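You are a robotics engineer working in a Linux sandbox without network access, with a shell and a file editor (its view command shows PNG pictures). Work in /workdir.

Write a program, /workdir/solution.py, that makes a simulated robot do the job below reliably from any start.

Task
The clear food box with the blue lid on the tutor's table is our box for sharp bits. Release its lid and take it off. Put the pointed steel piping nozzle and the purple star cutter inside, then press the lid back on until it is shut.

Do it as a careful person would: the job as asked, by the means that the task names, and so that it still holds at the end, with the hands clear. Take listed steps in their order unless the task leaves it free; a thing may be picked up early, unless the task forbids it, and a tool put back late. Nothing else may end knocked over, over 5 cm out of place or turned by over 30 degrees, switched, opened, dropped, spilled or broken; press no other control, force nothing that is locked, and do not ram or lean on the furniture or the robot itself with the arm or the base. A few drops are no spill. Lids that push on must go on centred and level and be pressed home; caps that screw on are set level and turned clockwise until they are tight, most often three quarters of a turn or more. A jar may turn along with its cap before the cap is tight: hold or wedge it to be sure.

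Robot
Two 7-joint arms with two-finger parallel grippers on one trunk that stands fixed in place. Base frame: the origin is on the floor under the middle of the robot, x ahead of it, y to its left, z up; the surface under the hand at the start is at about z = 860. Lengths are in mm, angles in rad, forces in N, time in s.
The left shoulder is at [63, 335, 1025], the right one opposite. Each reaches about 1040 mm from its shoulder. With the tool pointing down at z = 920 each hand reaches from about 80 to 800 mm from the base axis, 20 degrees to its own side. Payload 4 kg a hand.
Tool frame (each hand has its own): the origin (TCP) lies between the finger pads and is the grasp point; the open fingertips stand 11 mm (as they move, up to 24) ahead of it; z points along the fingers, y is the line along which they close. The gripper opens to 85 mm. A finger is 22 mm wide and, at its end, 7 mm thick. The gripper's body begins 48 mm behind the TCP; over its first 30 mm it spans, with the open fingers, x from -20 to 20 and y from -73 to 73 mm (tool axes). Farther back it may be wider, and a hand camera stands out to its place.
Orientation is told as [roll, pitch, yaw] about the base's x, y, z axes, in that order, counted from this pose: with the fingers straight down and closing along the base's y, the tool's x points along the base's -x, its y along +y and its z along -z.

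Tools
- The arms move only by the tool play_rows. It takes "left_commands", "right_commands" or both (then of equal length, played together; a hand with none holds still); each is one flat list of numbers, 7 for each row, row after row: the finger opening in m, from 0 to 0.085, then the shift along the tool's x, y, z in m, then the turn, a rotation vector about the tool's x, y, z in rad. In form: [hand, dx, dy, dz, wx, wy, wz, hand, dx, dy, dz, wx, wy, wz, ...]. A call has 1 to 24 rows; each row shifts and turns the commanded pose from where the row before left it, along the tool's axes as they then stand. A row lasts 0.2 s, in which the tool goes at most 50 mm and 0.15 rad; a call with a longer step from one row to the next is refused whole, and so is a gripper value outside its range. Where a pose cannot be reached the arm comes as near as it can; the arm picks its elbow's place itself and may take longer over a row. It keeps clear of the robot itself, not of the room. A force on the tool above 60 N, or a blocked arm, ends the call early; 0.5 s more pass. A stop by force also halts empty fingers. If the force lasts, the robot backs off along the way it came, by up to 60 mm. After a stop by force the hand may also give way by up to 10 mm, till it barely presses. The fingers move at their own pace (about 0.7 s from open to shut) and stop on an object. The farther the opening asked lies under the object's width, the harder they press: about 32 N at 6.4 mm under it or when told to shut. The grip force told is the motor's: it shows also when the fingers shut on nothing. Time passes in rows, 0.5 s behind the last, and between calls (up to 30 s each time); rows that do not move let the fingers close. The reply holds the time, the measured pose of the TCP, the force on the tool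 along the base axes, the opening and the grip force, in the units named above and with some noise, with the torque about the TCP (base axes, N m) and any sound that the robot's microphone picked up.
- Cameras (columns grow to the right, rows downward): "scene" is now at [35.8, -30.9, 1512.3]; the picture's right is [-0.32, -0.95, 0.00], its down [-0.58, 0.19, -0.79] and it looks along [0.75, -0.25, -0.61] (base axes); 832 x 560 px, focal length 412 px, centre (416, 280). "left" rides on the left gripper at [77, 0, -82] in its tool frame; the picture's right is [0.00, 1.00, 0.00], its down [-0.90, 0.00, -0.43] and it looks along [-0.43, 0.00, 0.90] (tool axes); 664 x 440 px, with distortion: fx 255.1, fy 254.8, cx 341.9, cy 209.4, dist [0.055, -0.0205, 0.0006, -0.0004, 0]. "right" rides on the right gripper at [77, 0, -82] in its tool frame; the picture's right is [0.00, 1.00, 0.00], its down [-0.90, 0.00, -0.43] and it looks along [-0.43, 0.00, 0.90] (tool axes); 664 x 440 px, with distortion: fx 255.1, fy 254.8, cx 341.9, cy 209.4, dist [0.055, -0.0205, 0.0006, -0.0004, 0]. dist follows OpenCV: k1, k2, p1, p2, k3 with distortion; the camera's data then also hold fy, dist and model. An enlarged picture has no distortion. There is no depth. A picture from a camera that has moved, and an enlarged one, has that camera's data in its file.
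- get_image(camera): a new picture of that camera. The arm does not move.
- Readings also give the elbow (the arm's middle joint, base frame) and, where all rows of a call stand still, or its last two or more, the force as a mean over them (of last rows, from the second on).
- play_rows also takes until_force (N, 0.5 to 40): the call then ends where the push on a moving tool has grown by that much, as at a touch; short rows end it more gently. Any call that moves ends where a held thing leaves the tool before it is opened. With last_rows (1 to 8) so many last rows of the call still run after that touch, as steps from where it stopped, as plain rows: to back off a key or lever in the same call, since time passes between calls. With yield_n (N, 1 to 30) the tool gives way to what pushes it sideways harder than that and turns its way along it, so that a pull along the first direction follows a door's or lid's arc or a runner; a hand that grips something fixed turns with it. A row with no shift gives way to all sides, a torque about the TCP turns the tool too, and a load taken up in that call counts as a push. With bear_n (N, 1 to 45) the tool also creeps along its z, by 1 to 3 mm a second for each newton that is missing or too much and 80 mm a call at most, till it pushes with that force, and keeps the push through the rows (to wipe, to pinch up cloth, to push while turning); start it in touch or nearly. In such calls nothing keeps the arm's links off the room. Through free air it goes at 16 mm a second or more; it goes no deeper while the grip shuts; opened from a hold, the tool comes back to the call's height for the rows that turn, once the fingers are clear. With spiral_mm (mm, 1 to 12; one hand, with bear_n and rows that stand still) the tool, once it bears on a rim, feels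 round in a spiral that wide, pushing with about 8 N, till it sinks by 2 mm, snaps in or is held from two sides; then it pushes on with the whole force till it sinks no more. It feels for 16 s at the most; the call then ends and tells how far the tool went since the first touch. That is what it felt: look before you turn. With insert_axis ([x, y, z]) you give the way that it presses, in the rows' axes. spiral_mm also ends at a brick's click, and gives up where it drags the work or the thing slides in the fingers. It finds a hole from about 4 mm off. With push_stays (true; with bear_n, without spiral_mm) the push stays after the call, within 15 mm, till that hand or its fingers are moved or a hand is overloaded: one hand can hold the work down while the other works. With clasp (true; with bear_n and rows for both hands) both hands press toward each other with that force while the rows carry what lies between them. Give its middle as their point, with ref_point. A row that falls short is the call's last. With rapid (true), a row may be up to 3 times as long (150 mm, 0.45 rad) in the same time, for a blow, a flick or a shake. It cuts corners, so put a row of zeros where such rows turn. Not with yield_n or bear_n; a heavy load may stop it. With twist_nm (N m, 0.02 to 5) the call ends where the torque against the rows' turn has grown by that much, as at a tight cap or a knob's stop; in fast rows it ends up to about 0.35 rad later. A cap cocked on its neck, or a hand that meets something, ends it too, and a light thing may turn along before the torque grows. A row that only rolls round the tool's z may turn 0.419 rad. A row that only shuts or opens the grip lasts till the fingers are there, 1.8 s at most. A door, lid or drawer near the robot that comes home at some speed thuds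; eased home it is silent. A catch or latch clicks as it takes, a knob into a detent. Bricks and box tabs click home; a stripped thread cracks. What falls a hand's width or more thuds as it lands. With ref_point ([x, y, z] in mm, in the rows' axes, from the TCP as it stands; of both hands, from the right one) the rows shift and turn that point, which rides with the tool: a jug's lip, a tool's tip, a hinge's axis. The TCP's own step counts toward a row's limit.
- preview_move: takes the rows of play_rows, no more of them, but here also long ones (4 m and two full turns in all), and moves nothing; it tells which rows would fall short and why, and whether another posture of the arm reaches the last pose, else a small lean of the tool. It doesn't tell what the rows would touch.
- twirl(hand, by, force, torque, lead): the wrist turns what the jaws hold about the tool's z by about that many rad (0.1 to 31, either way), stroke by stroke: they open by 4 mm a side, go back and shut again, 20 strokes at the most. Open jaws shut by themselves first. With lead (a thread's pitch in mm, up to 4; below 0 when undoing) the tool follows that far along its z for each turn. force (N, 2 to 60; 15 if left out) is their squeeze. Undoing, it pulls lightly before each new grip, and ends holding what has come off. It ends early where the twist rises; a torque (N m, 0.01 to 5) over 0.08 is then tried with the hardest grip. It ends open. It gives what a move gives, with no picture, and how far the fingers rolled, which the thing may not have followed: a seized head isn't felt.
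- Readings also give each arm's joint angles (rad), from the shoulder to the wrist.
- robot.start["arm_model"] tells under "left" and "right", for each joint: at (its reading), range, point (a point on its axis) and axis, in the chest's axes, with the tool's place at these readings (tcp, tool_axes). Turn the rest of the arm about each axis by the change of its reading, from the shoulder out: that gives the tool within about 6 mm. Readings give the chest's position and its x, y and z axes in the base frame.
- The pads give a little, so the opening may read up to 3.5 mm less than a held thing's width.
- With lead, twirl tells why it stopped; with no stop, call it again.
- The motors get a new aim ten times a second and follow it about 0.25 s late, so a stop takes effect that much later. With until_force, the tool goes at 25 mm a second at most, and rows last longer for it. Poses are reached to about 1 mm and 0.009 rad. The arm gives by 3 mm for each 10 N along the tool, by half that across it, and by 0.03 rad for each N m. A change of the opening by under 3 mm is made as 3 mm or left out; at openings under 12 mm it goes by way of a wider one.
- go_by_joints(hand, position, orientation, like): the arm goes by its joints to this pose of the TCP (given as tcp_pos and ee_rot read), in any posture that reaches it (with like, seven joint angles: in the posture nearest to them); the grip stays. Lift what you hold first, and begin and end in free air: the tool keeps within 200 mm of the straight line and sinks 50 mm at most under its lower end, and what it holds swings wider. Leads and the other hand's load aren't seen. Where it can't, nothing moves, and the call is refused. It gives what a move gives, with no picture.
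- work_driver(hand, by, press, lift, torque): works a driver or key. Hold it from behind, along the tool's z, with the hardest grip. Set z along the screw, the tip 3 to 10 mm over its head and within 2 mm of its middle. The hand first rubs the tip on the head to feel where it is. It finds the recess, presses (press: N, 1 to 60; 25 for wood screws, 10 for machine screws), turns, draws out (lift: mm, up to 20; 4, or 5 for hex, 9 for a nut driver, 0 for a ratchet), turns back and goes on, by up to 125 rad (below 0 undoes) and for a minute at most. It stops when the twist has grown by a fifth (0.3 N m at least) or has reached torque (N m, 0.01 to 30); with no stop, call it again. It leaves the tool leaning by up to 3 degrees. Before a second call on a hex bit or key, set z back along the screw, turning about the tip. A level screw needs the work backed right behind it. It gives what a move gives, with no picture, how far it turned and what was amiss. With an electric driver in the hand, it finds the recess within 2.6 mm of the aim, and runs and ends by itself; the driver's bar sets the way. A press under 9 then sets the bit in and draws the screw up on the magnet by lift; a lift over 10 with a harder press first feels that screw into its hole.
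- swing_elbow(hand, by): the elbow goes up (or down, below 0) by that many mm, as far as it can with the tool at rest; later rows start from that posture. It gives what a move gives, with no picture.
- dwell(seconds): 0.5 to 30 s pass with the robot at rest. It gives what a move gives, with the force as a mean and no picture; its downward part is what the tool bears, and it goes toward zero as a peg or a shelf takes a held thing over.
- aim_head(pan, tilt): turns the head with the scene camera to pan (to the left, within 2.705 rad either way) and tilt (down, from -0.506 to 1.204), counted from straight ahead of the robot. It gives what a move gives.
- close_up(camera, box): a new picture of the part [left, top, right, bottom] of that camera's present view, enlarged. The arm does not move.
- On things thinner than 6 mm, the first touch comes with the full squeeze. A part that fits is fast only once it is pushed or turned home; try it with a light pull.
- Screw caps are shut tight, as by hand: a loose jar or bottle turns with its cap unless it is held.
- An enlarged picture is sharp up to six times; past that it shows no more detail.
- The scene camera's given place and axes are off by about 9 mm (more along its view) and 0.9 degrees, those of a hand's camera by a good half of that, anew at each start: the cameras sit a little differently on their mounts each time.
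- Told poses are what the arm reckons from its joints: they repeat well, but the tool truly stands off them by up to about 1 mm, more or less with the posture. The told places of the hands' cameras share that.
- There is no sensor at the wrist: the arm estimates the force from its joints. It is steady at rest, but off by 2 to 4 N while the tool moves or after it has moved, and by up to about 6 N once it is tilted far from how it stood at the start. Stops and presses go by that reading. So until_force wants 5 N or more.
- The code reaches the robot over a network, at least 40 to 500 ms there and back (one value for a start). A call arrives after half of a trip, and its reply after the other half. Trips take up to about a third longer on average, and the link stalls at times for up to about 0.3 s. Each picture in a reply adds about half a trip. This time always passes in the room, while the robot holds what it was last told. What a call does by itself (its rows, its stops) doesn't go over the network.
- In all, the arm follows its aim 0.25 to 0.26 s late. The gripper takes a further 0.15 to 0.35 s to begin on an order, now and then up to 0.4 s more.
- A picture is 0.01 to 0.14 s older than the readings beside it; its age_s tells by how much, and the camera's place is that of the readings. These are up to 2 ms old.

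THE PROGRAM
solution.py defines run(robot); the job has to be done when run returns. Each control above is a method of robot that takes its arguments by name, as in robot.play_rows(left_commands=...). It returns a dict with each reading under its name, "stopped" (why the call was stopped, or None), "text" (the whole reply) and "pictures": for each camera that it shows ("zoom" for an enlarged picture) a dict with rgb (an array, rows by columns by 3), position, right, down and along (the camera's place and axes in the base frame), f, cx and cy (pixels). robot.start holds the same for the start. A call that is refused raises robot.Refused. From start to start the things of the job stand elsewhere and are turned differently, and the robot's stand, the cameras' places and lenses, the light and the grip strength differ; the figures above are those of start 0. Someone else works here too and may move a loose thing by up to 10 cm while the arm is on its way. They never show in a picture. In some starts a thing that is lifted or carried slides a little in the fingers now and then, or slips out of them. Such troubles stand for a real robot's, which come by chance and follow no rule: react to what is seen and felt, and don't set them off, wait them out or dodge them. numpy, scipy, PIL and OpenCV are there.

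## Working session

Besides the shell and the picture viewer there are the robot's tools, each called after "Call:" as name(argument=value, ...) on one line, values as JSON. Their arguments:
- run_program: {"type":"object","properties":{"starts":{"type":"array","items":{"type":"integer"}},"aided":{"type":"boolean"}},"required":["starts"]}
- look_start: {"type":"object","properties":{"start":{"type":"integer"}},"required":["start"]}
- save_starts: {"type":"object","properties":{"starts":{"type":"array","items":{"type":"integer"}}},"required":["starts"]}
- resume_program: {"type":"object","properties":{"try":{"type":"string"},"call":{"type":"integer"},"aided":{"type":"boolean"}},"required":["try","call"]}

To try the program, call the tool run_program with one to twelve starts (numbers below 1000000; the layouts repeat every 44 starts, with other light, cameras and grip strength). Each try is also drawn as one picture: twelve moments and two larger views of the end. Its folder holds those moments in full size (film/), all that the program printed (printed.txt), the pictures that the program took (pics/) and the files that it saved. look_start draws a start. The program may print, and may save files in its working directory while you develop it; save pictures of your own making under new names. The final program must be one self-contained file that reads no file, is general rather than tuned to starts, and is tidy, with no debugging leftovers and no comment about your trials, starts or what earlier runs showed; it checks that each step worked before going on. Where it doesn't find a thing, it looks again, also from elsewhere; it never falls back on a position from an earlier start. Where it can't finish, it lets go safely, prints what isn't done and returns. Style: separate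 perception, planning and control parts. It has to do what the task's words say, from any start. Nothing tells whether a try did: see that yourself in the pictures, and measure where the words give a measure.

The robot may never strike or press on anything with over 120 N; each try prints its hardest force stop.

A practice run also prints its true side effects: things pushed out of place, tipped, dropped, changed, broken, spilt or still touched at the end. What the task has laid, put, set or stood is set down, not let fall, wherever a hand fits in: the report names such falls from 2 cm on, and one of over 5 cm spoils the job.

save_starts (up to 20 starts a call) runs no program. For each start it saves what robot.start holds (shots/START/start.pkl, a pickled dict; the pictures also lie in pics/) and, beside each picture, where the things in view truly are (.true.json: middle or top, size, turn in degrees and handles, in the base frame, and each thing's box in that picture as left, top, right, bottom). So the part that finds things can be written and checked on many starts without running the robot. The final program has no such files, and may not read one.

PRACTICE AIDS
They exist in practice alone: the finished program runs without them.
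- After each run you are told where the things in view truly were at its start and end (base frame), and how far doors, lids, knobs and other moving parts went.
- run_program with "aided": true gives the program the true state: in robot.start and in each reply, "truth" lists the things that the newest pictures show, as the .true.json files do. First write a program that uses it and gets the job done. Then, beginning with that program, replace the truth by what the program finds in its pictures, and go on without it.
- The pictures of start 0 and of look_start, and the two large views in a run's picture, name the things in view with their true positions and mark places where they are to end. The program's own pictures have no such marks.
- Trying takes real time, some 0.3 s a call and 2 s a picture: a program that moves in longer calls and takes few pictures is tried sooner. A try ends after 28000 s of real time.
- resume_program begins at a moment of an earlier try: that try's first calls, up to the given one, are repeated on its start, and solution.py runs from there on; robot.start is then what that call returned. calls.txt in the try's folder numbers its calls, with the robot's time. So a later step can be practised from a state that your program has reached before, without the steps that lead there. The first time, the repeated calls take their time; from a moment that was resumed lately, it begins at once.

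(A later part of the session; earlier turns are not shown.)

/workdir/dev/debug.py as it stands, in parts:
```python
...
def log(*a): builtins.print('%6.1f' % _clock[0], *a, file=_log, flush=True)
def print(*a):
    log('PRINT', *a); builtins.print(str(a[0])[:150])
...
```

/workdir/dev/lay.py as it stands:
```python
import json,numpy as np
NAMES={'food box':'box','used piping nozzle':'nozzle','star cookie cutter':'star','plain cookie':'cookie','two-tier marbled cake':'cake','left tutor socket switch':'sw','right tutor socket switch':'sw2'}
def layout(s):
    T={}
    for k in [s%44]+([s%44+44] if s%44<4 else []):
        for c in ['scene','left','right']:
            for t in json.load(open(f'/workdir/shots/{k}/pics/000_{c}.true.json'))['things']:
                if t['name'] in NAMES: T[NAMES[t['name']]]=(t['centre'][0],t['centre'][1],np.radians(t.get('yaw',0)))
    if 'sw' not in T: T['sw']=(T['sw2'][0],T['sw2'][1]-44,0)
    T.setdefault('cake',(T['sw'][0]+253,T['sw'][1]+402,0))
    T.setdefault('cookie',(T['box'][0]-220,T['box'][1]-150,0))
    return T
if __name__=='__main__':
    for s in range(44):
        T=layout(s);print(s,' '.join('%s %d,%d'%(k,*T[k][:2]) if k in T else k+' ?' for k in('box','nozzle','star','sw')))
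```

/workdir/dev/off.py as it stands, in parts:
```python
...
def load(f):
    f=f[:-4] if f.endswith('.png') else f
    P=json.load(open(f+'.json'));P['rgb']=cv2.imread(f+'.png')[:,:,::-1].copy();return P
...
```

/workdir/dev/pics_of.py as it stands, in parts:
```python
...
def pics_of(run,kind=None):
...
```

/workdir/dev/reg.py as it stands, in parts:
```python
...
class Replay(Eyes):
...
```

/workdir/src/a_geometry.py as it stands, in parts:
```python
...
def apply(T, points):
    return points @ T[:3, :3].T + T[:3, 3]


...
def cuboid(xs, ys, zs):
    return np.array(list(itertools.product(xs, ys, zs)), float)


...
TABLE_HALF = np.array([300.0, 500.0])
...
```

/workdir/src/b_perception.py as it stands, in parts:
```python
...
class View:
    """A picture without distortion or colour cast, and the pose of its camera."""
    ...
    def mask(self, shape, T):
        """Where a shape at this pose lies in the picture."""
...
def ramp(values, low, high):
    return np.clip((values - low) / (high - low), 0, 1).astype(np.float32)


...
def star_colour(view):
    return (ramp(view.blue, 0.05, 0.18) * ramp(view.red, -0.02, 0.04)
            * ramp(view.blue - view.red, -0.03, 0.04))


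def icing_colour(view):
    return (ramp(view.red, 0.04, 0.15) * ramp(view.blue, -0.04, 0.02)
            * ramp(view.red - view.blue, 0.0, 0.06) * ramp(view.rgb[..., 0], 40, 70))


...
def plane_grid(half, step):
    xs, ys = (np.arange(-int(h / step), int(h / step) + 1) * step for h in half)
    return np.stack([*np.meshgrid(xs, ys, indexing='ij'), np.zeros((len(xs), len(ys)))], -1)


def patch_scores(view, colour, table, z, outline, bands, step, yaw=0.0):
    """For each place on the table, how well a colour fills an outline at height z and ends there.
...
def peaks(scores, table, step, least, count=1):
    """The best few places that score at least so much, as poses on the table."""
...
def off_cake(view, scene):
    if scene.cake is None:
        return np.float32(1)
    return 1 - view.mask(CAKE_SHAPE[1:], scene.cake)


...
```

```bash
cd /workdir && cat src/e_job.py
```

```text
# =====================================================================================
# The job
# =====================================================================================

ATTEMPTS = 30
AHEAD = upright(570, 0, TABLE_Z)  # The search for the table starts here.
DEAD_ENDS = (ValueError, IndexError, cv2.error)  # Raised by a fit or a choice that has nothing to go on.


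class Job:
    """Looks at the table, does the step that is due, and repeats that until the box is shut."""

    def __init__(self, robot):
        self.body = Body(robot)
        self.scene = Scene(table=AHEAD)
        self.eyes = Eyes(self.body, self.scene)
        self.tracker = Tracker(self.body, self.eyes, self.scene)
        self.planner = Planner(robot.start, self.body.posture)
        self.begun = []

    def undone(self):
        """What is still to do, in words."""
        steps = [f'the {name} is not in the box' for name in SHARP_BITS if name not in self.scene.boxed]
        return steps + ['the lid is not shut'] * (not self.tracker.lid_shut)

    def work(self):
        for attempt in range(ATTEMPTS):
            self.begun = []
            try:
                self.stow()
                if self.tracker.unmeasured:
                    self.measure_cameras(OUTLOOKS[attempt % len(OUTLOOKS)])
                self.survey()
                if not self.undone():
                    return
                self.next_step()
            except (Trouble, *DEAD_ENDS) as trouble:
                print(f'Trouble: {trouble}.')
                self.planner.shunned += self.begun[-1:]
                self.let_go()

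    def next_step(self):
        """Do what is due, going by how things now stand."""
        scene = self.scene
        loose = [name for name in SHARP_BITS if name not in scene.boxed]
        if self.tracker.lid_shut or loose and lid_is_seated(scene.lid):
            self.open_box()
        elif over_box(scene, scene.lid) and not loose:
            self.press_lid()
        elif not lid_is_parked(scene) or any(lid_covers(scene, name) for name in loose):
            self.park_lid()
        elif loose:
            self.put_in(loose[0])
        else:
            self.put_lid_on()

    # ---------------------------------------------------------------------------------
    # Getting about

    def travel(self, hand, goal, other_arm=None):
        """Bring the empty hand to a posture."""
        stops = self.planner.way(hand, goal, self.body.openings[hand], self.scene, other_arm)
        if stops is None:
            raise Trouble(f'there is no free way for the {hand} arm')
        for stop in stops:
            now = self.body.posture(hand)
            for posture in np.linspace(now, stop, int(np.abs(stop - now)[:6].max() / 1.2) + 2)[1:]:
                self.body.swing(hand, self.planner.arms[hand].forward(posture[None])[0][0], posture)

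    def stow(self, hands=HANDS, other_arm=None):
        """Take the arms out to the sides, clear of the table and of the head's view."""
        for hand in hands:
            if np.abs(self.body.posture(hand) - STOWED).max() > 0.15:
                self.travel(hand, STOWED, other_arm)

    def stow_beside(self, hand):
        """Take the other arm away from a hand that stays where it is."""
        self.stow([other_hand(hand)], self.planner.arm_balls(hand, self.body.posture(hand)))

    def begin(self, plan, other_arm=None):
        """Go to the first pose of a plan, with the other arm out of the way unless it is at work."""
        if plan is None:
            raise Trouble('no hand has a free route')
        self.begun.append(plan.poses[0])
        if other_arm is None:
            self.stow([other_hand(plan.hand)])
        self.body.jaws(plan.hand, plan.opening)
        self.travel(plan.hand, plan.postures[0], other_arm)
        return plan

    def approach(self, name, make_plan, leeways=(10,), other_arm=None):
        """Go to a thing and look at it. Returns the plan, set right by what the hand's camera sees.

        Each look, the second from close by, has to agree with the one before within its leeway:
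        the thing may be on the move. Looks that keep disagreeing a little are given more slack.
        """
        for slack in (1, 1, 2, 3):
            planned, tipped = getattr(self.scene, name), self.scene.tipped
            plan = self.begin(make_plan(), other_arm)
            poses, self.tracker.icing_rays = plan.poses.copy(), []
            for look, leeway in enumerate(leeways):
                expected = getattr(self.scene, name)
                if look:
                    self.body.move(plan.hand, poses[look], STEADY)
                if not self.tracker.locate(name, self.eyes.look(plan.hand)):
                    raise Trouble(f'the {plan.hand} hand does not see the {name}')
                distance, angle = apart(expected, getattr(self.scene, name))
                if distance > slack * leeway or angle > 0.2 or tipped != self.scene.tipped:
                    self.body.move(plan.hand, plan.poses[0])
                    break
                poses[:4] = getattr(self.scene, name) @ inverse(planned) @ plan.poses[:4]
            else:
                return replace(plan, poses=poses)
        raise Trouble(f'the {name} does not stay in its place')

    def draw_back(self, plan):
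        """Leave a thing the way the hand came to it."""
        for tool, pace in zip(plan.poses[1::-1], (SLOW, STEADY)):
            self.body.move(plan.hand, shift(*plan.slide) @ tool, pace)

    def let_go(self):
        """Set down whatever is held, and draw the hands back from the table."""
        hanging = [hand for hand in HANDS if self.tracker.lid_has_swung(hand)]
        steps = [(self.free_hand, hand) for hand in sorted(HANDS, key=self.body.gap) if hand not in hanging]
        steps += [(step, hand) for hand in hanging for step in (self.lay_hanging_lid_down, self.free_hand)]
        for step, hand in steps:
            try:
                step(hand)
            except (Trouble, *DEAD_ENDS) as trouble:
                print(f'Trouble while letting go: {trouble}.')

    def free_hand(self, hand):
        """Lower what a hand holds until it touches, open the fingers and draw back."""
        body = self.body
        if body.holds(hand):
            body.feel(hand, raised(body.tool(hand), -220), SLOW)
            body.jaws(hand, min(body.gap(hand) + 8, WIDE_OPEN))
        if body.tool(hand)[2, 3] < TABLE_Z + 110:
            body.move(hand, body.tool(hand) @ shift(z=-65), SLOW)
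            body.move(hand, raised(body.tool(hand), 30), STEADY)

    # ---------------------------------------------------------------------------------
    # Looking

    def look_for_table(self):
        for pan in (0, 0.2, -0.2):
            self.body.call('aim_head', pan=pan, tilt=0.88)
            table = find_table(self.eyes.look('scene'), self.scene.table)
            if table is not None:
                self.scene.table = table
                return
        raise Trouble('the table is not seen')

    def measure_cameras(self, outlook):
        """Find out how each camera sits on its mount, with the shut lid as the mark."""
        self.look_for_table()
        self.survey(('lid',))
        for hand in HANDS:
            if hand in self.tracker.unmeasured:
                self.tracker.measure_hand_camera(hand, self.sight_lid_all_round(hand, outlook))
        self.stow()
        self.tracker.measure_head_camera(self.eyes.lid(self.eyes.look('scene'), LID_SHUT_Z, ANYHOW))
        self.look_for_table()

    def sight_lid_all_round(self, hand, outlook):
        """Look at the shut lid from far and near, with the hand rolled either way."""
        stances = [(150, -1.1), (150, 1.1), (75, 1.1), (75, -1.1)]
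        plan = self.planner.views(self.scene, self.scene.lid[:3, 3] + 10 * UP, stances, [hand], outlook)
        sightings = []
        for tool in self.begin(plan).poses[:len(stances)]:
            self.body.move(hand, tool)
            sightings.append(self.eyes.lid(self.eyes.look(hand), LID_SHUT_Z, ANYHOW))
        return sightings

    def survey(self, names=('lid', 'box', *SHARP_BITS)):
        """Look from the head for everything that matters; what is not seen, the hands look for."""
        scene, view = self.scene, self.eyes.look('scene')
        self.tracker.locate_bystanders(view)
        missing = []
        for name in names:
            covered = name == 'box' and (self.tracker.lid_shut or not lid_is_parked(scene))
            if not (covered or name in scene.boxed or self.tracker.locate(name, view)):
                missing.append(name)
        for name in missing:
            if not lid_covers(scene, name):
                self.search(name)

    def search(self, name):
        """Look for a thing with the hands' cameras: where it was last seen, then all over the table."""
        last = getattr(self.scene, name)
        places = apply(self.scene.table, cuboid([200, 40, -120], [0, 280, -280], [0]))
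        looks = [(last[:3, 3], outlook) for outlook in OUTLOOKS[:2] if last is not None]
        looks += [(place, outlook) for outlook in OUTLOOKS[:2] for place in places]
        if not any(self.look_for(name, place, 190, HANDS, outlook) for place, outlook in looks):
            raise Trouble(f'the {name} is not to be found')

    def look_for(self, name, place, distance, hands, outlook):
        """Point a hand's camera at a place. Returns whether it sees the thing."""
        plan = self.planner.views(self.scene, place, [(distance, 0)], hands, outlook)
        return plan is not None and self.tracker.locate(name, self.eyes.look(self.begin(plan).hand))

    # ---------------------------------------------------------------------------------
    # The lid

    def open_box(self):
        """One hand holds the box down while the other lifts the lid's edge until it lets go."""
        body, planner, scene = self.body, self.planner, self.scene
        if planner.opening(scene) is None:
            if self.tracker.lid_shut:
                self.make_room()
            else:
                self.park_lid()
            return
        hold = self.approach('lid', lambda: (planner.opening(scene) or [None])[0], (10, 6))
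        holder, lifter = hold.hand, other_hand(hold.hand)
        self.hold_box(hold)
        width, holding_arm = body.gap(holder), planner.arm_balls(holder, body.posture(holder))

        pinch = self.approach('lid', lambda: planner.pinch(scene, lifter, holding_arm), other_arm=holding_arm)
        self.pinch_lid(pinch)
        lid = self.pop_lid(lifter, pinch.grip)
        if abs(body.gap(holder) - width) > 3:
            raise Trouble('the box has slipped from the hand that holds it')

        # The lid would jam on a box that cannot give way while it is unhooked.
        body.jaws(holder, WIDE_OPEN)
        lifted = self.unhook_lid(lifter, lid, pinch.grip)
        try:
            body.jaws(holder, width - 5)
            if body.gap(holder) < width - 3 or body.feel(lifter, lifted, SLOW, 10.0):
                raise Trouble('the lid has not come off')
        finally:
            body.jaws(holder, WIDE_OPEN)
        self.draw_back(hold)
        self.lay_lid_down(lifter, pinch.grip)

    def hold_box(self, plan):
        self.body.move(plan.hand, plan.poses[1], STEADY, exactly=True)
        self.body.move(plan.hand, plan.poses[2], SLOW)
        self.body.grip(plan.hand, 76, 6)

    def pinch_lid(self, plan):
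        """Pinch the edge of the lid on the box; deeper in if the lower finger misses the skirt."""
        body, hand, inwards = self.body, plan.hand, (plan.poses[2] @ inverse(plan.grip))[:3, 1]
        for deeper in (1, 4):
            beside, pinching = shift(*(deeper * inwards)) @ plan.poses[1:3]
            body.move(hand, beside, STEADY, exactly=True)
            body.move(hand, pinching, SLOW)
            body.jaws(hand, 0)
            if abs(body.gap(hand) - 21) < 4:
                return
            body.jaws(hand, 40)
        raise Trouble('the fingers miss the edge of the lid')

    def pop_lid(self, hand, grip):
        """Pull the pinched edge up little by little until the lid pops. Returns where it rests."""
        body = self.body
        shut = body.tool(hand) @ inverse(grip)
        for _ in range(6):
            if self.tracker.lid_shut:
                body.move(hand, raised(body.tool(hand), 2.5), CREEPING)
        if self.tracker.lid_shut:
            raise Trouble('the lid has not let go')
        return raised(shut, LID_RESTING_Z - LID_SHUT_Z)

    def unhook_lid(self, hand, lid, grip):
        """Tip the pinched lid and draw it back from the rim. Returns the pose to lift it to."""
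        tipped, drawn_back, lifted = unhooking(lid) @ grip
        self.body.move(hand, tipped, SLOW)
        self.body.move(hand, drawn_back, SLOW)
        return lifted

    def make_room(self):
        """Set aside a sharp bit that is in the way of the hands that open the box."""
        for names in (['nozzle'], ['star'], SHARP_BITS):
            plans = self.planner.opening(replace(self.scene, **dict.fromkeys(names)))
            if plans:
                hands = np.vstack([swept(plan.poses[None], hand_balls(WIDE_OPEN))[0][0] for plan in plans])
                self.set_aside(min(names, key=lambda name: apart(getattr(self.scene, name), self.scene.box)[0]),
                               keep_free=hands)
                return
        self.slide(self.planner.opening)

    def poise_over_lid(self, plan):
        self.body.jaws(plan.hand, 0)
        self.body.move(plan.hand, plan.poses[1], STEADY)

    def touch_lid(self, plan):
        self.poise_over_lid(plan)
        if not self.body.feel(plan.hand, raised(plan.poses[2], -12)):
            raise Trouble('the fingertips do not feel the lid')

    def slide(self, route):
        """Slide the lid or the box over the table, so that a route that is wanted becomes possible."""
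        body, scene, closed = self.body, self.scene, over_box(self.scene, self.scene.lid)
        name = 'lid' if not closed and self.planner.slide(scene, 'lid', route) else 'box'
        plan = self.approach('lid' if closed else name, lambda: self.planner.slide(scene, name, route))
        if name == 'lid':
            self.touch_lid(plan)
            body.drag(plan.hand, plan.slide)
        else:
            self.hold_box(plan)
            body.move(plan.hand, raised(shift(*plan.slide) @ plan.poses[2], 1), SLOW)
            body.jaws(plan.hand, WIDE_OPEN)
        scene.slide(name, plan.slide)
        self.draw_back(plan)

    def prepare_route(self, name):
        """No route takes a thing to the box: lay it down in a better place, or slide the lid or the box."""
        planner = self.planner
        if not planner.halfway(self.scene, name):
            self.slide(lambda scene: planner.to_box(scene, name) or planner.halfway(scene, name))
        elif name == 'lid':
            self.park_lid(near=self.scene.box)
        else:
            self.set_aside(name, near=self.scene.box)

    def take_lid(self, make_plan):
        """Slide one finger under the loose lid's skirt, pinch the edge and lift it."""
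        body, parked = self.body, lid_is_parked(self.scene)
        plan = self.approach('lid', make_plan, (10,) if parked else (15, 10))
        hand, under = plan.hand, under_skirt(self.scene.lid, plan.poses[2])
        beside = plan.poses[1] @ inverse(plan.poses[2]) @ under
        body.move(hand, raised(beside, 2), STEADY, exactly=True)
        body.move(hand, raised(beside, -2), CREEPING)
        body.move(hand, under, CREEPING)
        body.grip(hand, 21, 4)
        lifted = raised(body.tool(hand), 12)
        if not lid_is_parked(self.scene):
            lifted = self.unhook_lid(hand, body.tool(hand) @ inverse(plan.grip), plan.grip)
        body.move(hand, lifted, SLOW)
        return plan

    def park_lid(self, **wishes):
        """Bring the loose lid to a free place on the table."""
        parking = partial(self.planner.aside, name='lid', **wishes)
        if lid_leans(self.scene):
            self.slide(lid_is_parked)
        elif parking(self.scene) is None:
            self.slide(parking)
        else:
            plan = self.take_lid(lambda: parking(self.scene))
            self.lay_lid_down(plan.hand, plan.grip, **wishes)

    def route_from_here(self, route, name, hand, held):
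        """A route for a thing as it sits in the fingers, or None."""
        setattr(self.scene, name, self.body.tool(hand) @ inverse(held))
        return route(self.scene, name, [hand], held)

    def lay_lid_down(self, hand, grip, **wishes):
        """Set the lid down level, unless it hangs too far for that."""
        self.stow_beside(hand)
        parking = partial(self.planner.aside, **wishes)
        plan = self.route_from_here(parking, 'lid', hand, self.tracker.lid_in_hand(hand, grip))
        if plan is None:
            self.lay_hanging_lid_down(hand)
        else:
            self.carry(plan)
            self.release_lid(hand, plan.poses[5], plan.spot)

    def lay_hanging_lid_down(self, hand):
        """Carry a lid that hangs from the fingers high over everything, and set it down far edge first."""
        self.stow_beside(hand)
        clear = self.body.tool(hand) @ shift(z=-15)
        self.body.trace(hand, [clear, raised(clear, 30)], SLOW)
        plan = self.route_from_here(self.planner.aside, 'lid', hand, pinch_pose(roll_of(clear)))
        if plan is None:
            raise Trouble('there is no free route for the lid')
        plan.poses[3:5] = raised(plan.poses[3:5], 70)
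        self.carry(plan)
        self.release_lid(hand, plan.poses[5], plan.spot)

    def release_lid(self, hand, down, spot):
        """Lower the lid until it touches the table, with the tool at about down, and let go of it."""
        body = self.body
        if not body.feel(hand, raised(down, 12), SLOW, 8.0):
            body.feel(hand, raised(down, -1))
        if self.tracker.lid_has_swung(hand) or body.tool(hand)[2, 3] > down[2, 3] + 8:
            self.shed_lid(hand, spot)
        else:
            body.jaws(hand, LID_JAWS, step_of(lid_jaws_shift(body.tool(hand), LID_JAWS)))
            self.leave_lid(hand, spot)

    def shed_lid(self, hand, spot):
        """Let a lid that stands on its far edge sink to the table and slide off the lower finger."""
        body = self.body
        self.scene.lid = spot
        body.jaws(hand, SHEDDING_JAWS, step_of(lid_jaws_shift(body.tool(hand), SHEDDING_JAWS)))
        for tool in shedding(body.tool(hand)):
            body.feel(hand, tool, SLOW, 10.0)
        body.move(hand, body.tool(hand) @ shift(z=-75), STEADY)

    def leave_lid(self, hand, spot):
        """Draw the lower finger out from under the lid's skirt."""
        self.scene.lid = spot
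        self.body.move(hand, spot @ shift(y=-20, z=1) @ inverse(spot) @ self.body.tool(hand), 2 * CREEPING)
        self.body.move(hand, self.body.tool(hand) @ shift(z=-75), STEADY)

    def put_lid_on(self):
        """Take a close look at the rim, then fetch the lid and set it on."""
        scene, closing = self.scene, partial(self.planner.to_box, self.scene, 'lid')
        plan = closing()
        if plan is None:
            self.prepare_route('lid')
            return
        rim = scene.box[:3, 3] + RIM_Z * UP
        if not any(self.look_for('box', rim, 100, [hand], outlook)
                   for hand in (plan.hand, other_hand(plan.hand)) for outlook in OUTLOOKS):
            raise Trouble('the open box is not seen')
        plan = self.take_lid(lambda: closing([plan.hand]) or closing())
        held = self.tracker.lid_in_hand(plan.hand, plan.grip)
        if apart(held, plan.grip)[1] > 0.12:
            self.release_lid(plan.hand, raised(self.body.tool(plan.hand), -12), scene.lid)
            raise Trouble('the lid has slid in the fingers')
        brought = self.bring_lid(plan.hand, held)
        if not (brought and self.hook_lid(brought)):
            self.lay_lid_down(plan.hand, plan.grip)
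            raise Trouble('the lid has not gone onto the box')

    def bring_lid(self, hand, held):
        """Carry the lid over the box, by a new route whenever it slides in the fingers.

        Returns the last plan with the grip as it now is, or None if there is no route.
        """
        for _ in range(3):
            plan = self.route_from_here(self.planner.to_box, 'lid', hand, held)
            if plan is None:
                break
            self.carry(plan)
            held = self.tracker.lid_in_hand(hand, held)
            if apart(held, plan.grip)[1] < 0.06:
                return replace(plan, grip=held)
        return None

    def hook_lid(self, plan):
        """Lower the lid's near edge in front of the rim and seat it. Returns whether it went down."""
        body, hand, held, seat = self.body, plan.hand, plan.grip, plan.spot
        for side in (1, -1, 1):
            (over, beside, nudging), seat = lining_up(seat, side)
            hooked = hooking(seat)[-1]
            body.move(hand, over @ held, SLOW, exactly=True)
            body.feel(hand, beside @ held)
            body.move(hand, nudging @ held, CREEPING)
            body.feel(hand, hooked @ held)
            held = self.tracker.lid_in_hand(hand, held)
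            if held_up(body.tool(hand) @ inverse(held), hooked) < 3:
                return self.seat_lid(hand, seat, held)
            body.move(hand, raised(body.tool(hand), 20), SLOW)
        return False

    def seat_lid(self, hand, seat, held):
        """Lower the hooked lid's far edge, once more if it catches on the rim. Returns whether it is down."""
        body, pushed = self.body, np.zeros(3)
        for _ in range(2):
            stages = seating(shift(*pushed) @ seat)
            body.trace(hand, stages @ held, CREEPING)
            held = self.tracker.lid_in_hand(hand, held)
            lid = body.tool(hand) @ inverse(held)
            self.scene.place_box(lid)
            if held_up(lid, stages[-1]) < 3:
                self.settle_lid(hand, levelled(lid, LID_RESTING_Z), held, pushed)
                return True
            if held_up(lid, stages[-1]) > 7.5:
                break
            pushed = (stages[-1] - seat)[:3, 3] * [1, 1, 0]
        body.move(hand, self.unhook_lid(hand, lid, held), SLOW)
        return False

    def settle_lid(self, hand, seat, held, pushed):
        """Draw the box back by the lid as far as a second try has pushed it, and let go."""
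        body, seat = self.body, shift(*-pushed) @ seat
        body.move(hand, raised(seat, 1) @ held, 2 * CREEPING)
        body.feel(hand, raised(seat, -0.5) @ held)
        self.scene.place_box(seat)
        body.jaws(hand, LID_JAWS)
        self.leave_lid(hand, levelled(body.tool(hand) @ inverse(held), LID_RESTING_Z))

    def press_lid(self):
        """Press the seated lid's middle with shut fingers until it snaps home. A lid that does not comes off."""
        body, scene = self.body, self.scene
        plan = self.approach('lid', lambda: self.planner.press(scene))
        if lid_is_seated(scene.lid):
            self.poise_over_lid(plan)
            body.press(plan.hand, 34.0)
            self.draw_back(plan)
            if self.tracker.lid_shut:
                return
            body.jaws(plan.hand, WIDE_OPEN)
            self.tracker.locate('lid', self.eyes.look(plan.hand))
        if lid_is_seated(scene.lid):
            self.open_box()
        else:
            self.park_lid()

    # ---------------------------------------------------------------------------------
    # The sharp bits

    def take(self, name, make_plan):
        """Grip a sharp bit from above. Returns the plan that takes it on."""
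        body = self.body
        plan = self.approach(name, make_plan, (10, 4))
        body.move(plan.hand, plan.poses[1], SLOW)
        body.feel(plan.hand, plan.poses[2], SLOW, 8.0)
        body.grip(plan.hand, grips_for(name, self.scene).width, 6)
        return plan

    def carry(self, plan):
        """Lift what the hand holds and bring it over its spot."""
        for tool in plan.poses[3:5]:
            self.body.move(plan.hand, tool, STEADY)
            if not self.body.holds(plan.hand):
                raise Trouble(f'the {plan.hand} hand lost what it held')

    def set_down(self, name, plan, floor):
        """Lower a thing until it touches, let go of it and draw back. Returns False if it touches too soon."""
        body, hand = self.body, plan.hand
        down = raised(plan.poses[5], TABLE_Z + floor - plan.spot[2, 3])
        body.move(hand, plan.poses[4], SLOW, exactly=True)
        if not body.feel(hand, raised(down, 12), SLOW):
            body.feel(hand, raised(down, -1.5))
        if body.tool(hand)[2, 3] - down[2, 3] > 30:
            body.move(hand, plan.poses[4], SLOW)
            return False
        body.jaws(hand, body.gap(hand) + 6)
        body.move(hand, plan.poses[6], SLOW)
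        setattr(self.scene, name, levelled(plan.spot, floor))
        return True

    def set_aside(self, name, **wishes):
        plan = self.take(name, lambda: self.planner.aside(self.scene, name, **wishes))
        self.carry(plan)
        if not self.set_down(name, plan, 0):
            raise Trouble(f'something is in the way under the {name}')

    def put_in(self, name):
        """Put a sharp bit into the box and see that it is there."""
        scene, planner = self.scene, self.planner
        if over_box(scene, getattr(scene, name), 12):
            self.search(name)
            if over_box(scene, getattr(scene, name)):
                scene.boxed |= {name}
                return
        if planner.to_box(scene, name) is None:
            self.prepare_route(name)
            return
        plan = self.take(name, lambda: planner.to_box(scene, name))
        self.bring_into_box(name, plan)
        self.tracker.check_boxed(name, self.eyes.look(plan.hand))

    def bring_into_box(self, name, plan):
        """Carry a sharp bit over the box and set it down there, by a new route if the box has moved."""
        scene = self.scene
        for _ in range(3):
            planned = scene.box
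            self.carry(plan)
            if not self.tracker.locate('box', self.eyes.look(plan.hand)):
                self.tracker.locate('box', self.eyes.look('scene'))
            moved = scene.box @ inverse(planned)
            set_right = replace(plan, poses=moved @ plan.poses, spot=moved @ plan.spot)
            if apart(planned, scene.box)[0] < 10 and self.set_down(name, set_right, BOX_FLOOR_Z):
                return
            plan = self.route_from_here(self.planner.to_box, name, plan.hand, plan.grip)
            if plan is None:
                raise Trouble(f'there is no free route for the {name}')
        raise Trouble(f'the {name} does not go into the box')


def run(robot):
    job = Job(robot)
    job.work()
    undone = job.undone()
    print('Not done: ' + ', '.join(undone) + '.' if undone else 'Done: both sharp bits are in the shut box.')
```

```bash
cd /workdir && cat > dev/t_icing081.py <<'EOF'
from off import *
from pics_of import *
from reg import Replay
run='runs/081_start4005'
tiles=[]
for m,w,z in pics_of(run,'icing'):
    if m['camera']!='left' or m['t']<300: continue
    e=Replay(m,z); v=View(m['camera'],load(w),m['mount'],e.scene.table)
    print(round(m['t']),w,len(z),m['truth'].get('nozzle'),m['truth'].get('star'))
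    pink = icing_colour(v) * off_cake(v, e.scene)
    scores = patch_scores(v, pink, e.scene.table, 22, (8,) * 3, [(-8, 0), (14, 24)], 2.0)
    for p in peaks(scores,e.scene.table,2.0,0.02,4):
        g=plane_grid(TABLE_HALF+100,2.0); i=np.linalg.norm(apply(e.scene.table,g)-p[:3,3],axis=-1).argmin()
        print('   rough',p[:3,3].round(),scores.ravel()[i].round(2))
    for zz in e.zooms:
        pink = icing_colour(zz) * off_cake(zz, e.scene)
        s = patch_scores(zz, pink, e.scene.table, 22, (8,) * 3, [(-8, 0), (14, 24)], 2.0)
        p=peaks(s,e.scene.table,2.0,0.0)[0]
        sel=(zz.mask([cuboid([-8,8],[-8,8],[14,30])],p)>0)&(pink>0.3)
        print('   zoom',p[:3,3].round(),s.max().round(2), 'red',np.median(zz.red[sel]).round(3),'blue',np.median(zz.blue[sel]).round(3), 'rgb',np.median(zz.rgb[sel],0))
        tiles.append(np.hstack([zz.rgb.astype('u1'),np.dstack([pink*255,pink*255,star_colour(zz)*255]).astype('u1')]))
    tiles.append(np.hstack([v.rgb.astype('u1'),np.dstack([icing_colour(v)*255]*2+[star_colour(v)*255]).astype('u1')]))
tiles=[cv2.resize(t,(900,300)) for t in tiles][:10]
if len(tiles)%2: tiles.append(tiles[0]*0)
cv2.imwrite('/tmp/m.png',np.vstack([np.hstack(tiles[i:i+2]) for i in range(0,len(tiles),2)])[...,::-1])
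EOF
./py dev/t_icing081.py
```

```text
369 runs/081_start4005/pics/204_left.png 2 None None
   rough [814.  44. 860.] 0.38
   rough [ 652. -204.  860.] 0.12
   rough [ 646. -440.  860.] 0.03
   zoom [816.  46. 860.] 0.55 red 0.114 blue 0.032 rgb [209.57 185.   191.23]
   zoom [ 640. -224.  860.] 0.83 red 0.275 blue 0.168 rgb [150. 109. 131.]
424 runs/081_start4005/pics/220_left.png 1 None None
   rough [ 646. -202.  860.] 0.55
   rough [816.  44. 860.] 0.34
   rough [ 602. -292.  860.] 0.13
   rough [ 592. -242.  860.] 0.12
   zoom [ 642. -206.  860.] 0.82 red 0.279 blue 0.163 rgb [117.  85.  98.]
470 runs/081_start4005/pics/235_left.png 2 None None
   rough [812.  44. 860.] 0.41
   rough [ 652. -206.  860.] 0.14
   rough [ 662. -468.  860.] 0.02
   rough [ 646. -418.  860.] 0.02
   zoom [816.  44. 860.] 0.52 red 0.123 blue 0.032 rgb [218.49 190.   196.58]
   zoom [ 642. -224.  860.] 0.84 red 0.276 blue 0.169 rgb [160. 116. 139.]
525 runs/081_start4005/pics/249_left.png 1 None None
   rough [810.  40. 860.] 0.57
   zoom [812.  40. 860.] 0.62 red 0.155 blue 0.036 rgb [192.83 163.   169.32]
555 runs/081_start4005/pics/254_left.png 1 None None
   rough [810.  38. 860.] 0.62
   zoom [810.  38. 860.] 0.65 red 0.16 blue 0.038 rgb [182.97 153.   159.78]
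558 runs/081_start4005/pics/257_left.png 1 None None
   rough [814.  40. 860.] 0.5
   rough [814. 248. 860.] 0.02
   zoom [816.  40. 860.] 0.64 red 0.13 blue 0.034 rgb [213.84 185.   191.19]
583 runs/081_start4005/pics/272_left.png 1 None None
   rough [628. -10. 860.] 0.91
   zoom [630. -10. 860.] 0.9 red 0.207 blue 0.041 rgb [200.57 161.   167.65]
```

View /tmp/m.png

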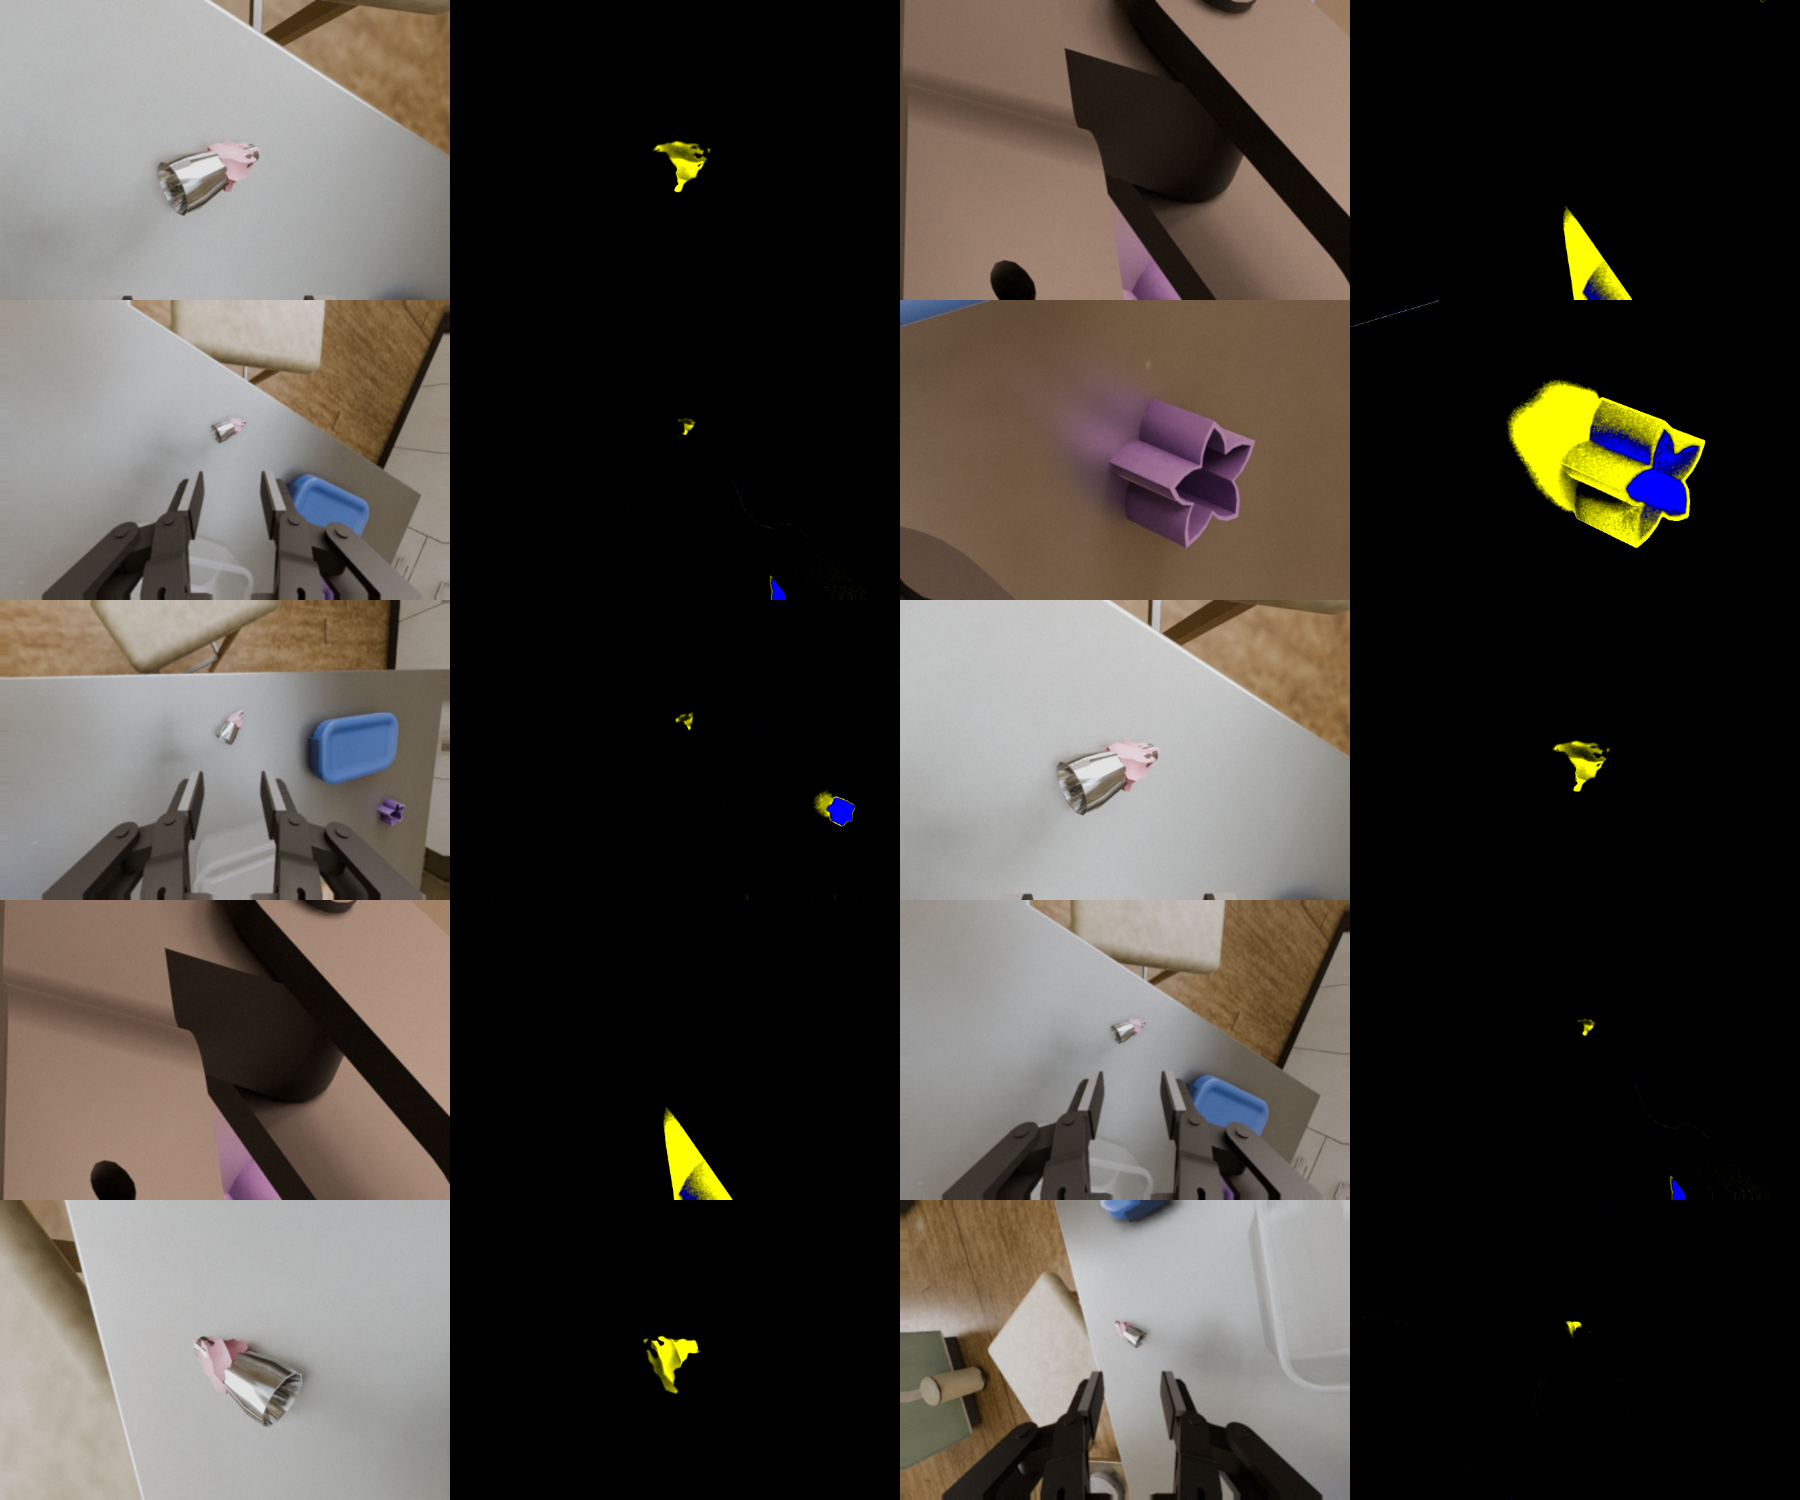

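```bash
cd /workdir && ls -la /tmp/icings.pkl; cat > dev/t_icing_stats.py <<'EOF'
from off import *
R=pickle.load(open('/tmp/icings.pkl','rb'))
out=[]
for r in R:
    red=r['red'].astype('f4'); blue=r['blue'].astype('f4')
    pink=ramp(red,0.04,0.15)*ramp(blue,-0.04,0.02)*ramp(red-blue,0,0.06)*ramp(r['rgb'][...,0].astype('f4'),40,70)*r['near']
    sel=pink>0.5
    if sel.sum()<5: continue
    out.append((r['cam']=='scene',*np.percentile(blue[sel],[50,90]),*np.percentile(red[sel],[50,90]),*np.percentile((blue/red)[sel],[50,90])))
out=np.array(out)
for s in (0,1):
    o=out[out[:,0]==s]; print(s,len(o)); print(np.percentile(o[:,1:],[0,1,10,50,90,99,100],axis=0).round(3))
EOF
./py dev/t_icing_stats.py
```

```text
-rw-r--r-- 1 agent agent 581344850 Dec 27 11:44 /tmp/icings.pkl
0 461
[[0.02 0.03 0.13 0.18 0.08 0.13]
 [0.02 0.04 0.14 0.23 0.12 0.17]
 [0.03 0.05 0.17 0.28 0.17 0.23]
 [0.06 0.08 0.22 0.36 0.24 0.33]
 [0.08 0.11 0.3  0.42 0.38 0.5 ]
 [0.1  0.14 0.38 0.46 0.49 0.62]
 [0.11 0.2  0.43 0.48 0.53 0.63]]
1 397
[[-0.    0.    0.12  0.13 -0.02  0.01]
 [ 0.01  0.02  0.12  0.14  0.07  0.13]
 [ 0.04  0.06  0.19  0.28  0.13  0.18]
 [ 0.06  0.1   0.31  0.41  0.21  0.26]
 [ 0.09  0.12  0.4   0.45  0.33  0.41]
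 [ 0.11  0.16  0.41  0.49  0.38  0.53]
 [ 0.12  0.19  0.42  0.49  0.43  0.59]]/workdir/dev/t_icing_stats.py:9: RuntimeWarning: divide by zero encountered in divide
  out.append((r['cam']=='scene',*np.percentile(blue[sel],[50,90]),*np.percentile(red[sel],[50,90]),*np.percentile((blue/red)[sel],[50,90])))
/workdir/dev/t_icing_stats.py:9: RuntimeWarning: invalid value encountered in divide
  out.append((r['cam']=='scene',*np.percentile(blue[sel],[50,90]),*np.percentile(red[sel],[50,90]),*np.percentile((blue/red)[sel],[50,90])))
```

```bash
cd /workdir && cp -r src src_bak_081 && grep -n "STAR_" src/a_geometry.py && ls runs | sed 's/_start.*//' | uniq -c | tr '\n' ' ' && time (for k in icing star; do ./py dev/reg.py $k /tmp/reg_${k}_old.pkl 'runs/063_*' 'runs/071_*' 'runs/080_*'; done)
```

```text
159:    radius = (STAR_RADIUS - 0.9) * (1 - np.abs(spokes) / 6)
162:    petal = np.array([[x, y, z] for x, y in flat for z in (0, STAR_HEIGHT)])
163:    return [apply(turn(z=k * STAR_PITCH), petal) for k in range(5)]
172:STAR_RADIUS, STAR_HEIGHT, STAR_PITCH = 27.2, 20.0, 2 * np.pi / 5
178:STAR_SHAPE = star_petals()
179:ON_TWO_TIPS = pose((0, -STAR_HEIGHT / 2, 22), [[0, 1, 0], [0, 0, 1], [1, 0, 0]])
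180:TIPPED_STAR_SHAPE = [apply(ON_TWO_TIPS, petal) for petal in STAR_SHAPE]
      1 004       1 005       1 006       1 007       1 008       1 009       1 010       1 011       1 012       1 013       1 014       1 015       3 016       1 017      12 018       1 019       1 020       2 021       6 022       1 023       1 024       1 025       4 026       1 027       1 028       2 029       2 030       6 031       8 032       1 033       6 034      11 035       1 036      12 037       3 038      12 039       1 040       8 041      10 042       1 043       1 044       4 045       4 046       1 047       1 048       1 049       4 050      12 051      12 052       1 053      12 054      12 055       3 056       1 057       1 058       4 060       1 061       1 062      12 063       1 064       1 065       8 066       1 067       8 068       8 069       8 070      12 071       1 072       1 073       1 074       1 075       1 076       1 077       1 078       1 079      12 080       1 081 Traceback (most recent call last):
  File "/workdir/dev/reg.py", line 35, in <module>
    jobs=[(r,m,w,z) for r in runs for m,w,z in pics_of(r,kind)]
                                               ~~~~~~~^^^^^^^^
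  File "/workdir/dev/pics_of.py", line 6, in pics_of
    M=pickle.load(open(run+'/meta.pkl','rb'))
                  ~~~~^^^^^^^^^^^^^^^^^^^^^^
FileNotFoundError: [Errno 2] No such file or directory: 'runs/063_start2000/meta.pkl'
Traceback (most recent call last):
  File "/workdir/dev/reg.py", line 35, in <module>
    jobs=[(r,m,w,z) for r in runs for m,w,z in pics_of(r,kind)]
                                               ~~~~~~~^^^^^^^^
  File "/workdir/dev/pics_of.py", line 6, in pics_of
    M=pickle.load(open(run+'/meta.pkl','rb'))
                  ~~~~^^^^^^^^^^^^^^^^^^^^^^
FileNotFoundError: [Errno 2] No such file or directory: 'runs/063_start2000/meta.pkl'

real	0m1.193s
user	0m1.029s
sys	0m0.092s
```

```bash
cd /workdir && ls runs/0[5678]*/meta.pkl | sed 's/_start.*//' | uniq -c | tr '\n' ' '; cat > /tmp/regall.sh <<'EOF'
#!/bin/bash
cd /workdir
for k in icing star lid box; do ./py dev/reg.py $k /tmp/reg_${k}_$1.pkl 'runs/054_*' 'runs/080_*'; done
EOF
chmod +x /tmp/regall.sh; time /tmp/regall.sh old
```

```text
      4 runs/050      12 runs/051      12 runs/052       1 runs/053       3 runs/056       4 runs/060       1 runs/064       8 runs/066       8 runs/068       8 runs/069       8 runs/070      12 runs/071       1 runs/077       1 runs/078       1 runs/079      12 runs/080       1 runs/081 Traceback (most recent call last):
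  File "/workdir/dev/reg.py", line 35, in <module>
    jobs=[(r,m,w,z) for r in runs for m,w,z in pics_of(r,kind)]
                                               ~~~~~~~^^^^^^^^
  File "/workdir/dev/pics_of.py", line 6, in pics_of
    M=pickle.load(open(run+'/meta.pkl','rb'))
                  ~~~~^^^^^^^^^^^^^^^^^^^^^^
FileNotFoundError: [Errno 2] No such file or directory: 'runs/054_start1011/meta.pkl'
Traceback (most recent call last):
  File "/workdir/dev/reg.py", line 35, in <module>
    jobs=[(r,m,w,z) for r in runs for m,w,z in pics_of(r,kind)]
                                               ~~~~~~~^^^^^^^^
  File "/workdir/dev/pics_of.py", line 6, in pics_of
    M=pickle.load(open(run+'/meta.pkl','rb'))
                  ~~~~^^^^^^^^^^^^^^^^^^^^^^
FileNotFoundError: [Errno 2] No such file or directory: 'runs/054_start1011/meta.pkl'
Traceback (most recent call last):
  File "/workdir/dev/reg.py", line 35, in <module>
    jobs=[(r,m,w,z) for r in runs for m,w,z in pics_of(r,kind)]
                                               ~~~~~~~^^^^^^^^
  File "/workdir/dev/pics_of.py", line 6, in pics_of
    M=pickle.load(open(run+'/meta.pkl','rb'))
                  ~~~~^^^^^^^^^^^^^^^^^^^^^^
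FileNotFoundError: [Errno 2] No such file or directory: 'runs/054_start1011/meta.pkl'
Traceback (most recent call last):
  File "/workdir/dev/reg.py", line 35, in <module>
    jobs=[(r,m,w,z) for r in runs for m,w,z in pics_of(r,kind)]
                                               ~~~~~~~^^^^^^^^
  File "/workdir/dev/pics_of.py", line 6, in pics_of
    M=pickle.load(open(run+'/meta.pkl','rb'))
                  ~~~~^^^^^^^^^^^^^^^^^^^^^^
FileNotFoundError: [Errno 2] No such file or directory: 'runs/054_start1011/meta.pkl'

real	0m2.098s
user	0m1.815s
sys	0m0.206s
```

```bash
cd /workdir && sed -i "s#'runs/054_\*' 'runs/080_\*'#'runs/071_*' 'runs/080_*'#" /tmp/regall.sh && time timeout 570 /tmp/regall.sh old
```

```text
Traceback (most recent call last):
  File "/workdir/dev/reg.py", line 41, in <module>
    print(kind,cam,len(S),'missed',sum(not r['found'] for r in S),'err pct',np.percentile(E,[50,90,98,100]).round(1))
                                                                            ~~~~~~~~~~~~~^^^^^^^^^^^^^^^^^^
IndexError: index -1 is out of bounds for axis 0 with size 0
multiprocessing.pool.RemoteTraceback: 
"""
Traceback (most recent call last):
  File "/workdir/dev/reg.py", line 20, in one
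    r=getattr(e,k)(v,*args)
  File "/workdir/src/b_perception.py", line 485, in star
    ground = TABLE_Z + ground_along(ray)
                       ~~~~~~~~~~~~^^^^^
TypeError: 'int' object is not callable
"""

The above exception was the direct cause of the following exception:

Traceback (most recent call last):
  File "/workdir/dev/reg.py", line 36, in <module>
    with mp.Pool(2) as P: R=P.map(one,jobs,8)
                            ~~~~~^^^^^^^^^^^^
TypeError: 'int' object is not callable
Traceback (most recent call last):
  File "/workdir/dev/reg.py", line 41, in <module>
    print(kind,cam,len(S),'missed',sum(not r['found'] for r in S),'err pct',np.percentile(E,[50,90,98,100]).round(1))
                                                                            ~~~~~~~~~~~~~^^^^^^^^^^^^^^^^^^
IndexError: index -1 is out of bounds for axis 0 with size 0
Traceback (most recent call last):
  File "/workdir/dev/reg.py", line 41, in <module>
    print(kind,cam,len(S),'missed',sum(not r['found'] for r in S),'err pct',np.percentile(E,[50,90,98,100]).round(1))
                                                                            ~~~~~~~~~~~~~^^^^^^^^^^^^^^^^^^
IndexError: index -1 is out of bounds for axis 0 with size 0

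real	5m1.928s
user	8m47.735s
sys	0m25.502s
```

```bash
cd /workdir && cat > dev/t_cast.py <<'EOF'
from off import *
from pics_of import *
import multiprocessing as mp
class V(View):
    def colour_cast(s,table):
        s.cast=View.colour_cast(s,table); return s.cast
def one(job):
    run,m,w,z=job
    t=m['scene']['table']
    v=V(m['camera'],load(w),m['mount'],t)
    return [(m['kind'],m['camera'],run,round(m['t']),v.cast,V(m['camera'],load(f),m['mount'],t).cast) for f in z]
if __name__=='__main__':
    cv2.setNumThreads(1)
    jobs=[(r,m,w,z) for r in sorted(glob.glob('runs/080_*')) for m,w,z in pics_of(r)]
    with mp.Pool(2) as P: R=sum(P.map(one,jobs,8),[])
    for k in ('lid','box','star','icing'):
        S=[r for r in R if r[0]==k]
        f=[r for r in S if np.allclose(r[5],1)]
        d=np.array([np.abs(np.log(r[4]/r[5])).max() for r in S])
        print(k,len(S),'fallback',len(f),'wide fallback',sum(np.allclose(r[4],1) for r in S),np.percentile(d,[50,90,99,100]).round(3))
        for r in f[:8]: print('   ',r)
    for run in sorted({r[2] for r in R}):
        print(run,[np.median([r[4] for r in R if r[2]==run and r[1]==c],0)[[0,2]].round(2) for c in ('scene','left','right')])
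EOF
time ./py dev/t_cast.py
```

```text
lid 238 fallback 0 wide fallback 0 [0.01 0.03 0.05 0.06]
box 153 fallback 0 wide fallback 0 [0.   0.02 0.04 0.04]
star 92 fallback 0 wide fallback 0 [0.01 0.03 0.04 0.06]
icing 155 fallback 0 wide fallback 0 [0.01 0.01 0.03 0.04]
runs/080_start4000 [array([1.02, 1.03], dtype=float32), array([1.01, 0.99], dtype=float32), array([1.03, 0.98], dtype=float32)]
runs/080_start4001 [array([0.97, 1.03], dtype=float32), array([0.99, 1.02], dtype=float32), array([0.98, 1.01], dtype=float32)]
runs/080_start4002 [array([1.03, 0.97], dtype=float32), array([1.03, 0.96], dtype=float32), array([1.06, 0.96], dtype=float32)]
runs/080_start4003 [array([1.03, 0.98], dtype=float32), array([1.02, 1.  ], dtype=float32), array([1.06, 0.98], dtype=float32)]
runs/080_start4004 [array([0.94, 1.04], dtype=float32), array([1.01, 0.98], dtype=float32), array([1.04, 0.96], dtype=float32)]
runs/080_start4005 [array([1.01, 0.97], dtype=float32), array([1.14, 0.91], dtype=float32), array([1.07, 0.92], dtype=float32)]
runs/080_start4006 [array([1.02, 0.99], dtype=float32), array([1.06, 0.94], dtype=float32), array([1.07, 0.96], dtype=float32)]
runs/080_start4007 [array([1.04, 0.99], dtype=float32), array([1.05, 0.96], dtype=float32), array([0.99, 0.98], dtype=float32)]
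runs/080_start4008 [array([1.02, 1.  ], dtype=float32), array([1.  , 0.99], dtype=float32), array([1.02, 0.95], dtype=float32)]
runs/080_start4009 [array([0.99, 1.01], dtype=float32), array([0.99, 1.01], dtype=float32), array([0.98, 1.02], dtype=float32)]
runs/080_start4010 [array([1.01, 0.99], dtype=float32), array([1.02, 0.98], dtype=float32), array([1.06, 0.95], dtype=float32)]
runs/080_start4011 [array([1.04, 0.98], dtype=float32), array([1.03, 0.99], dtype=float32), array([1.04, 0.94], dtype=float32)]
real	0m17.887s
user	0m31.178s
sys	0m3.259s
```

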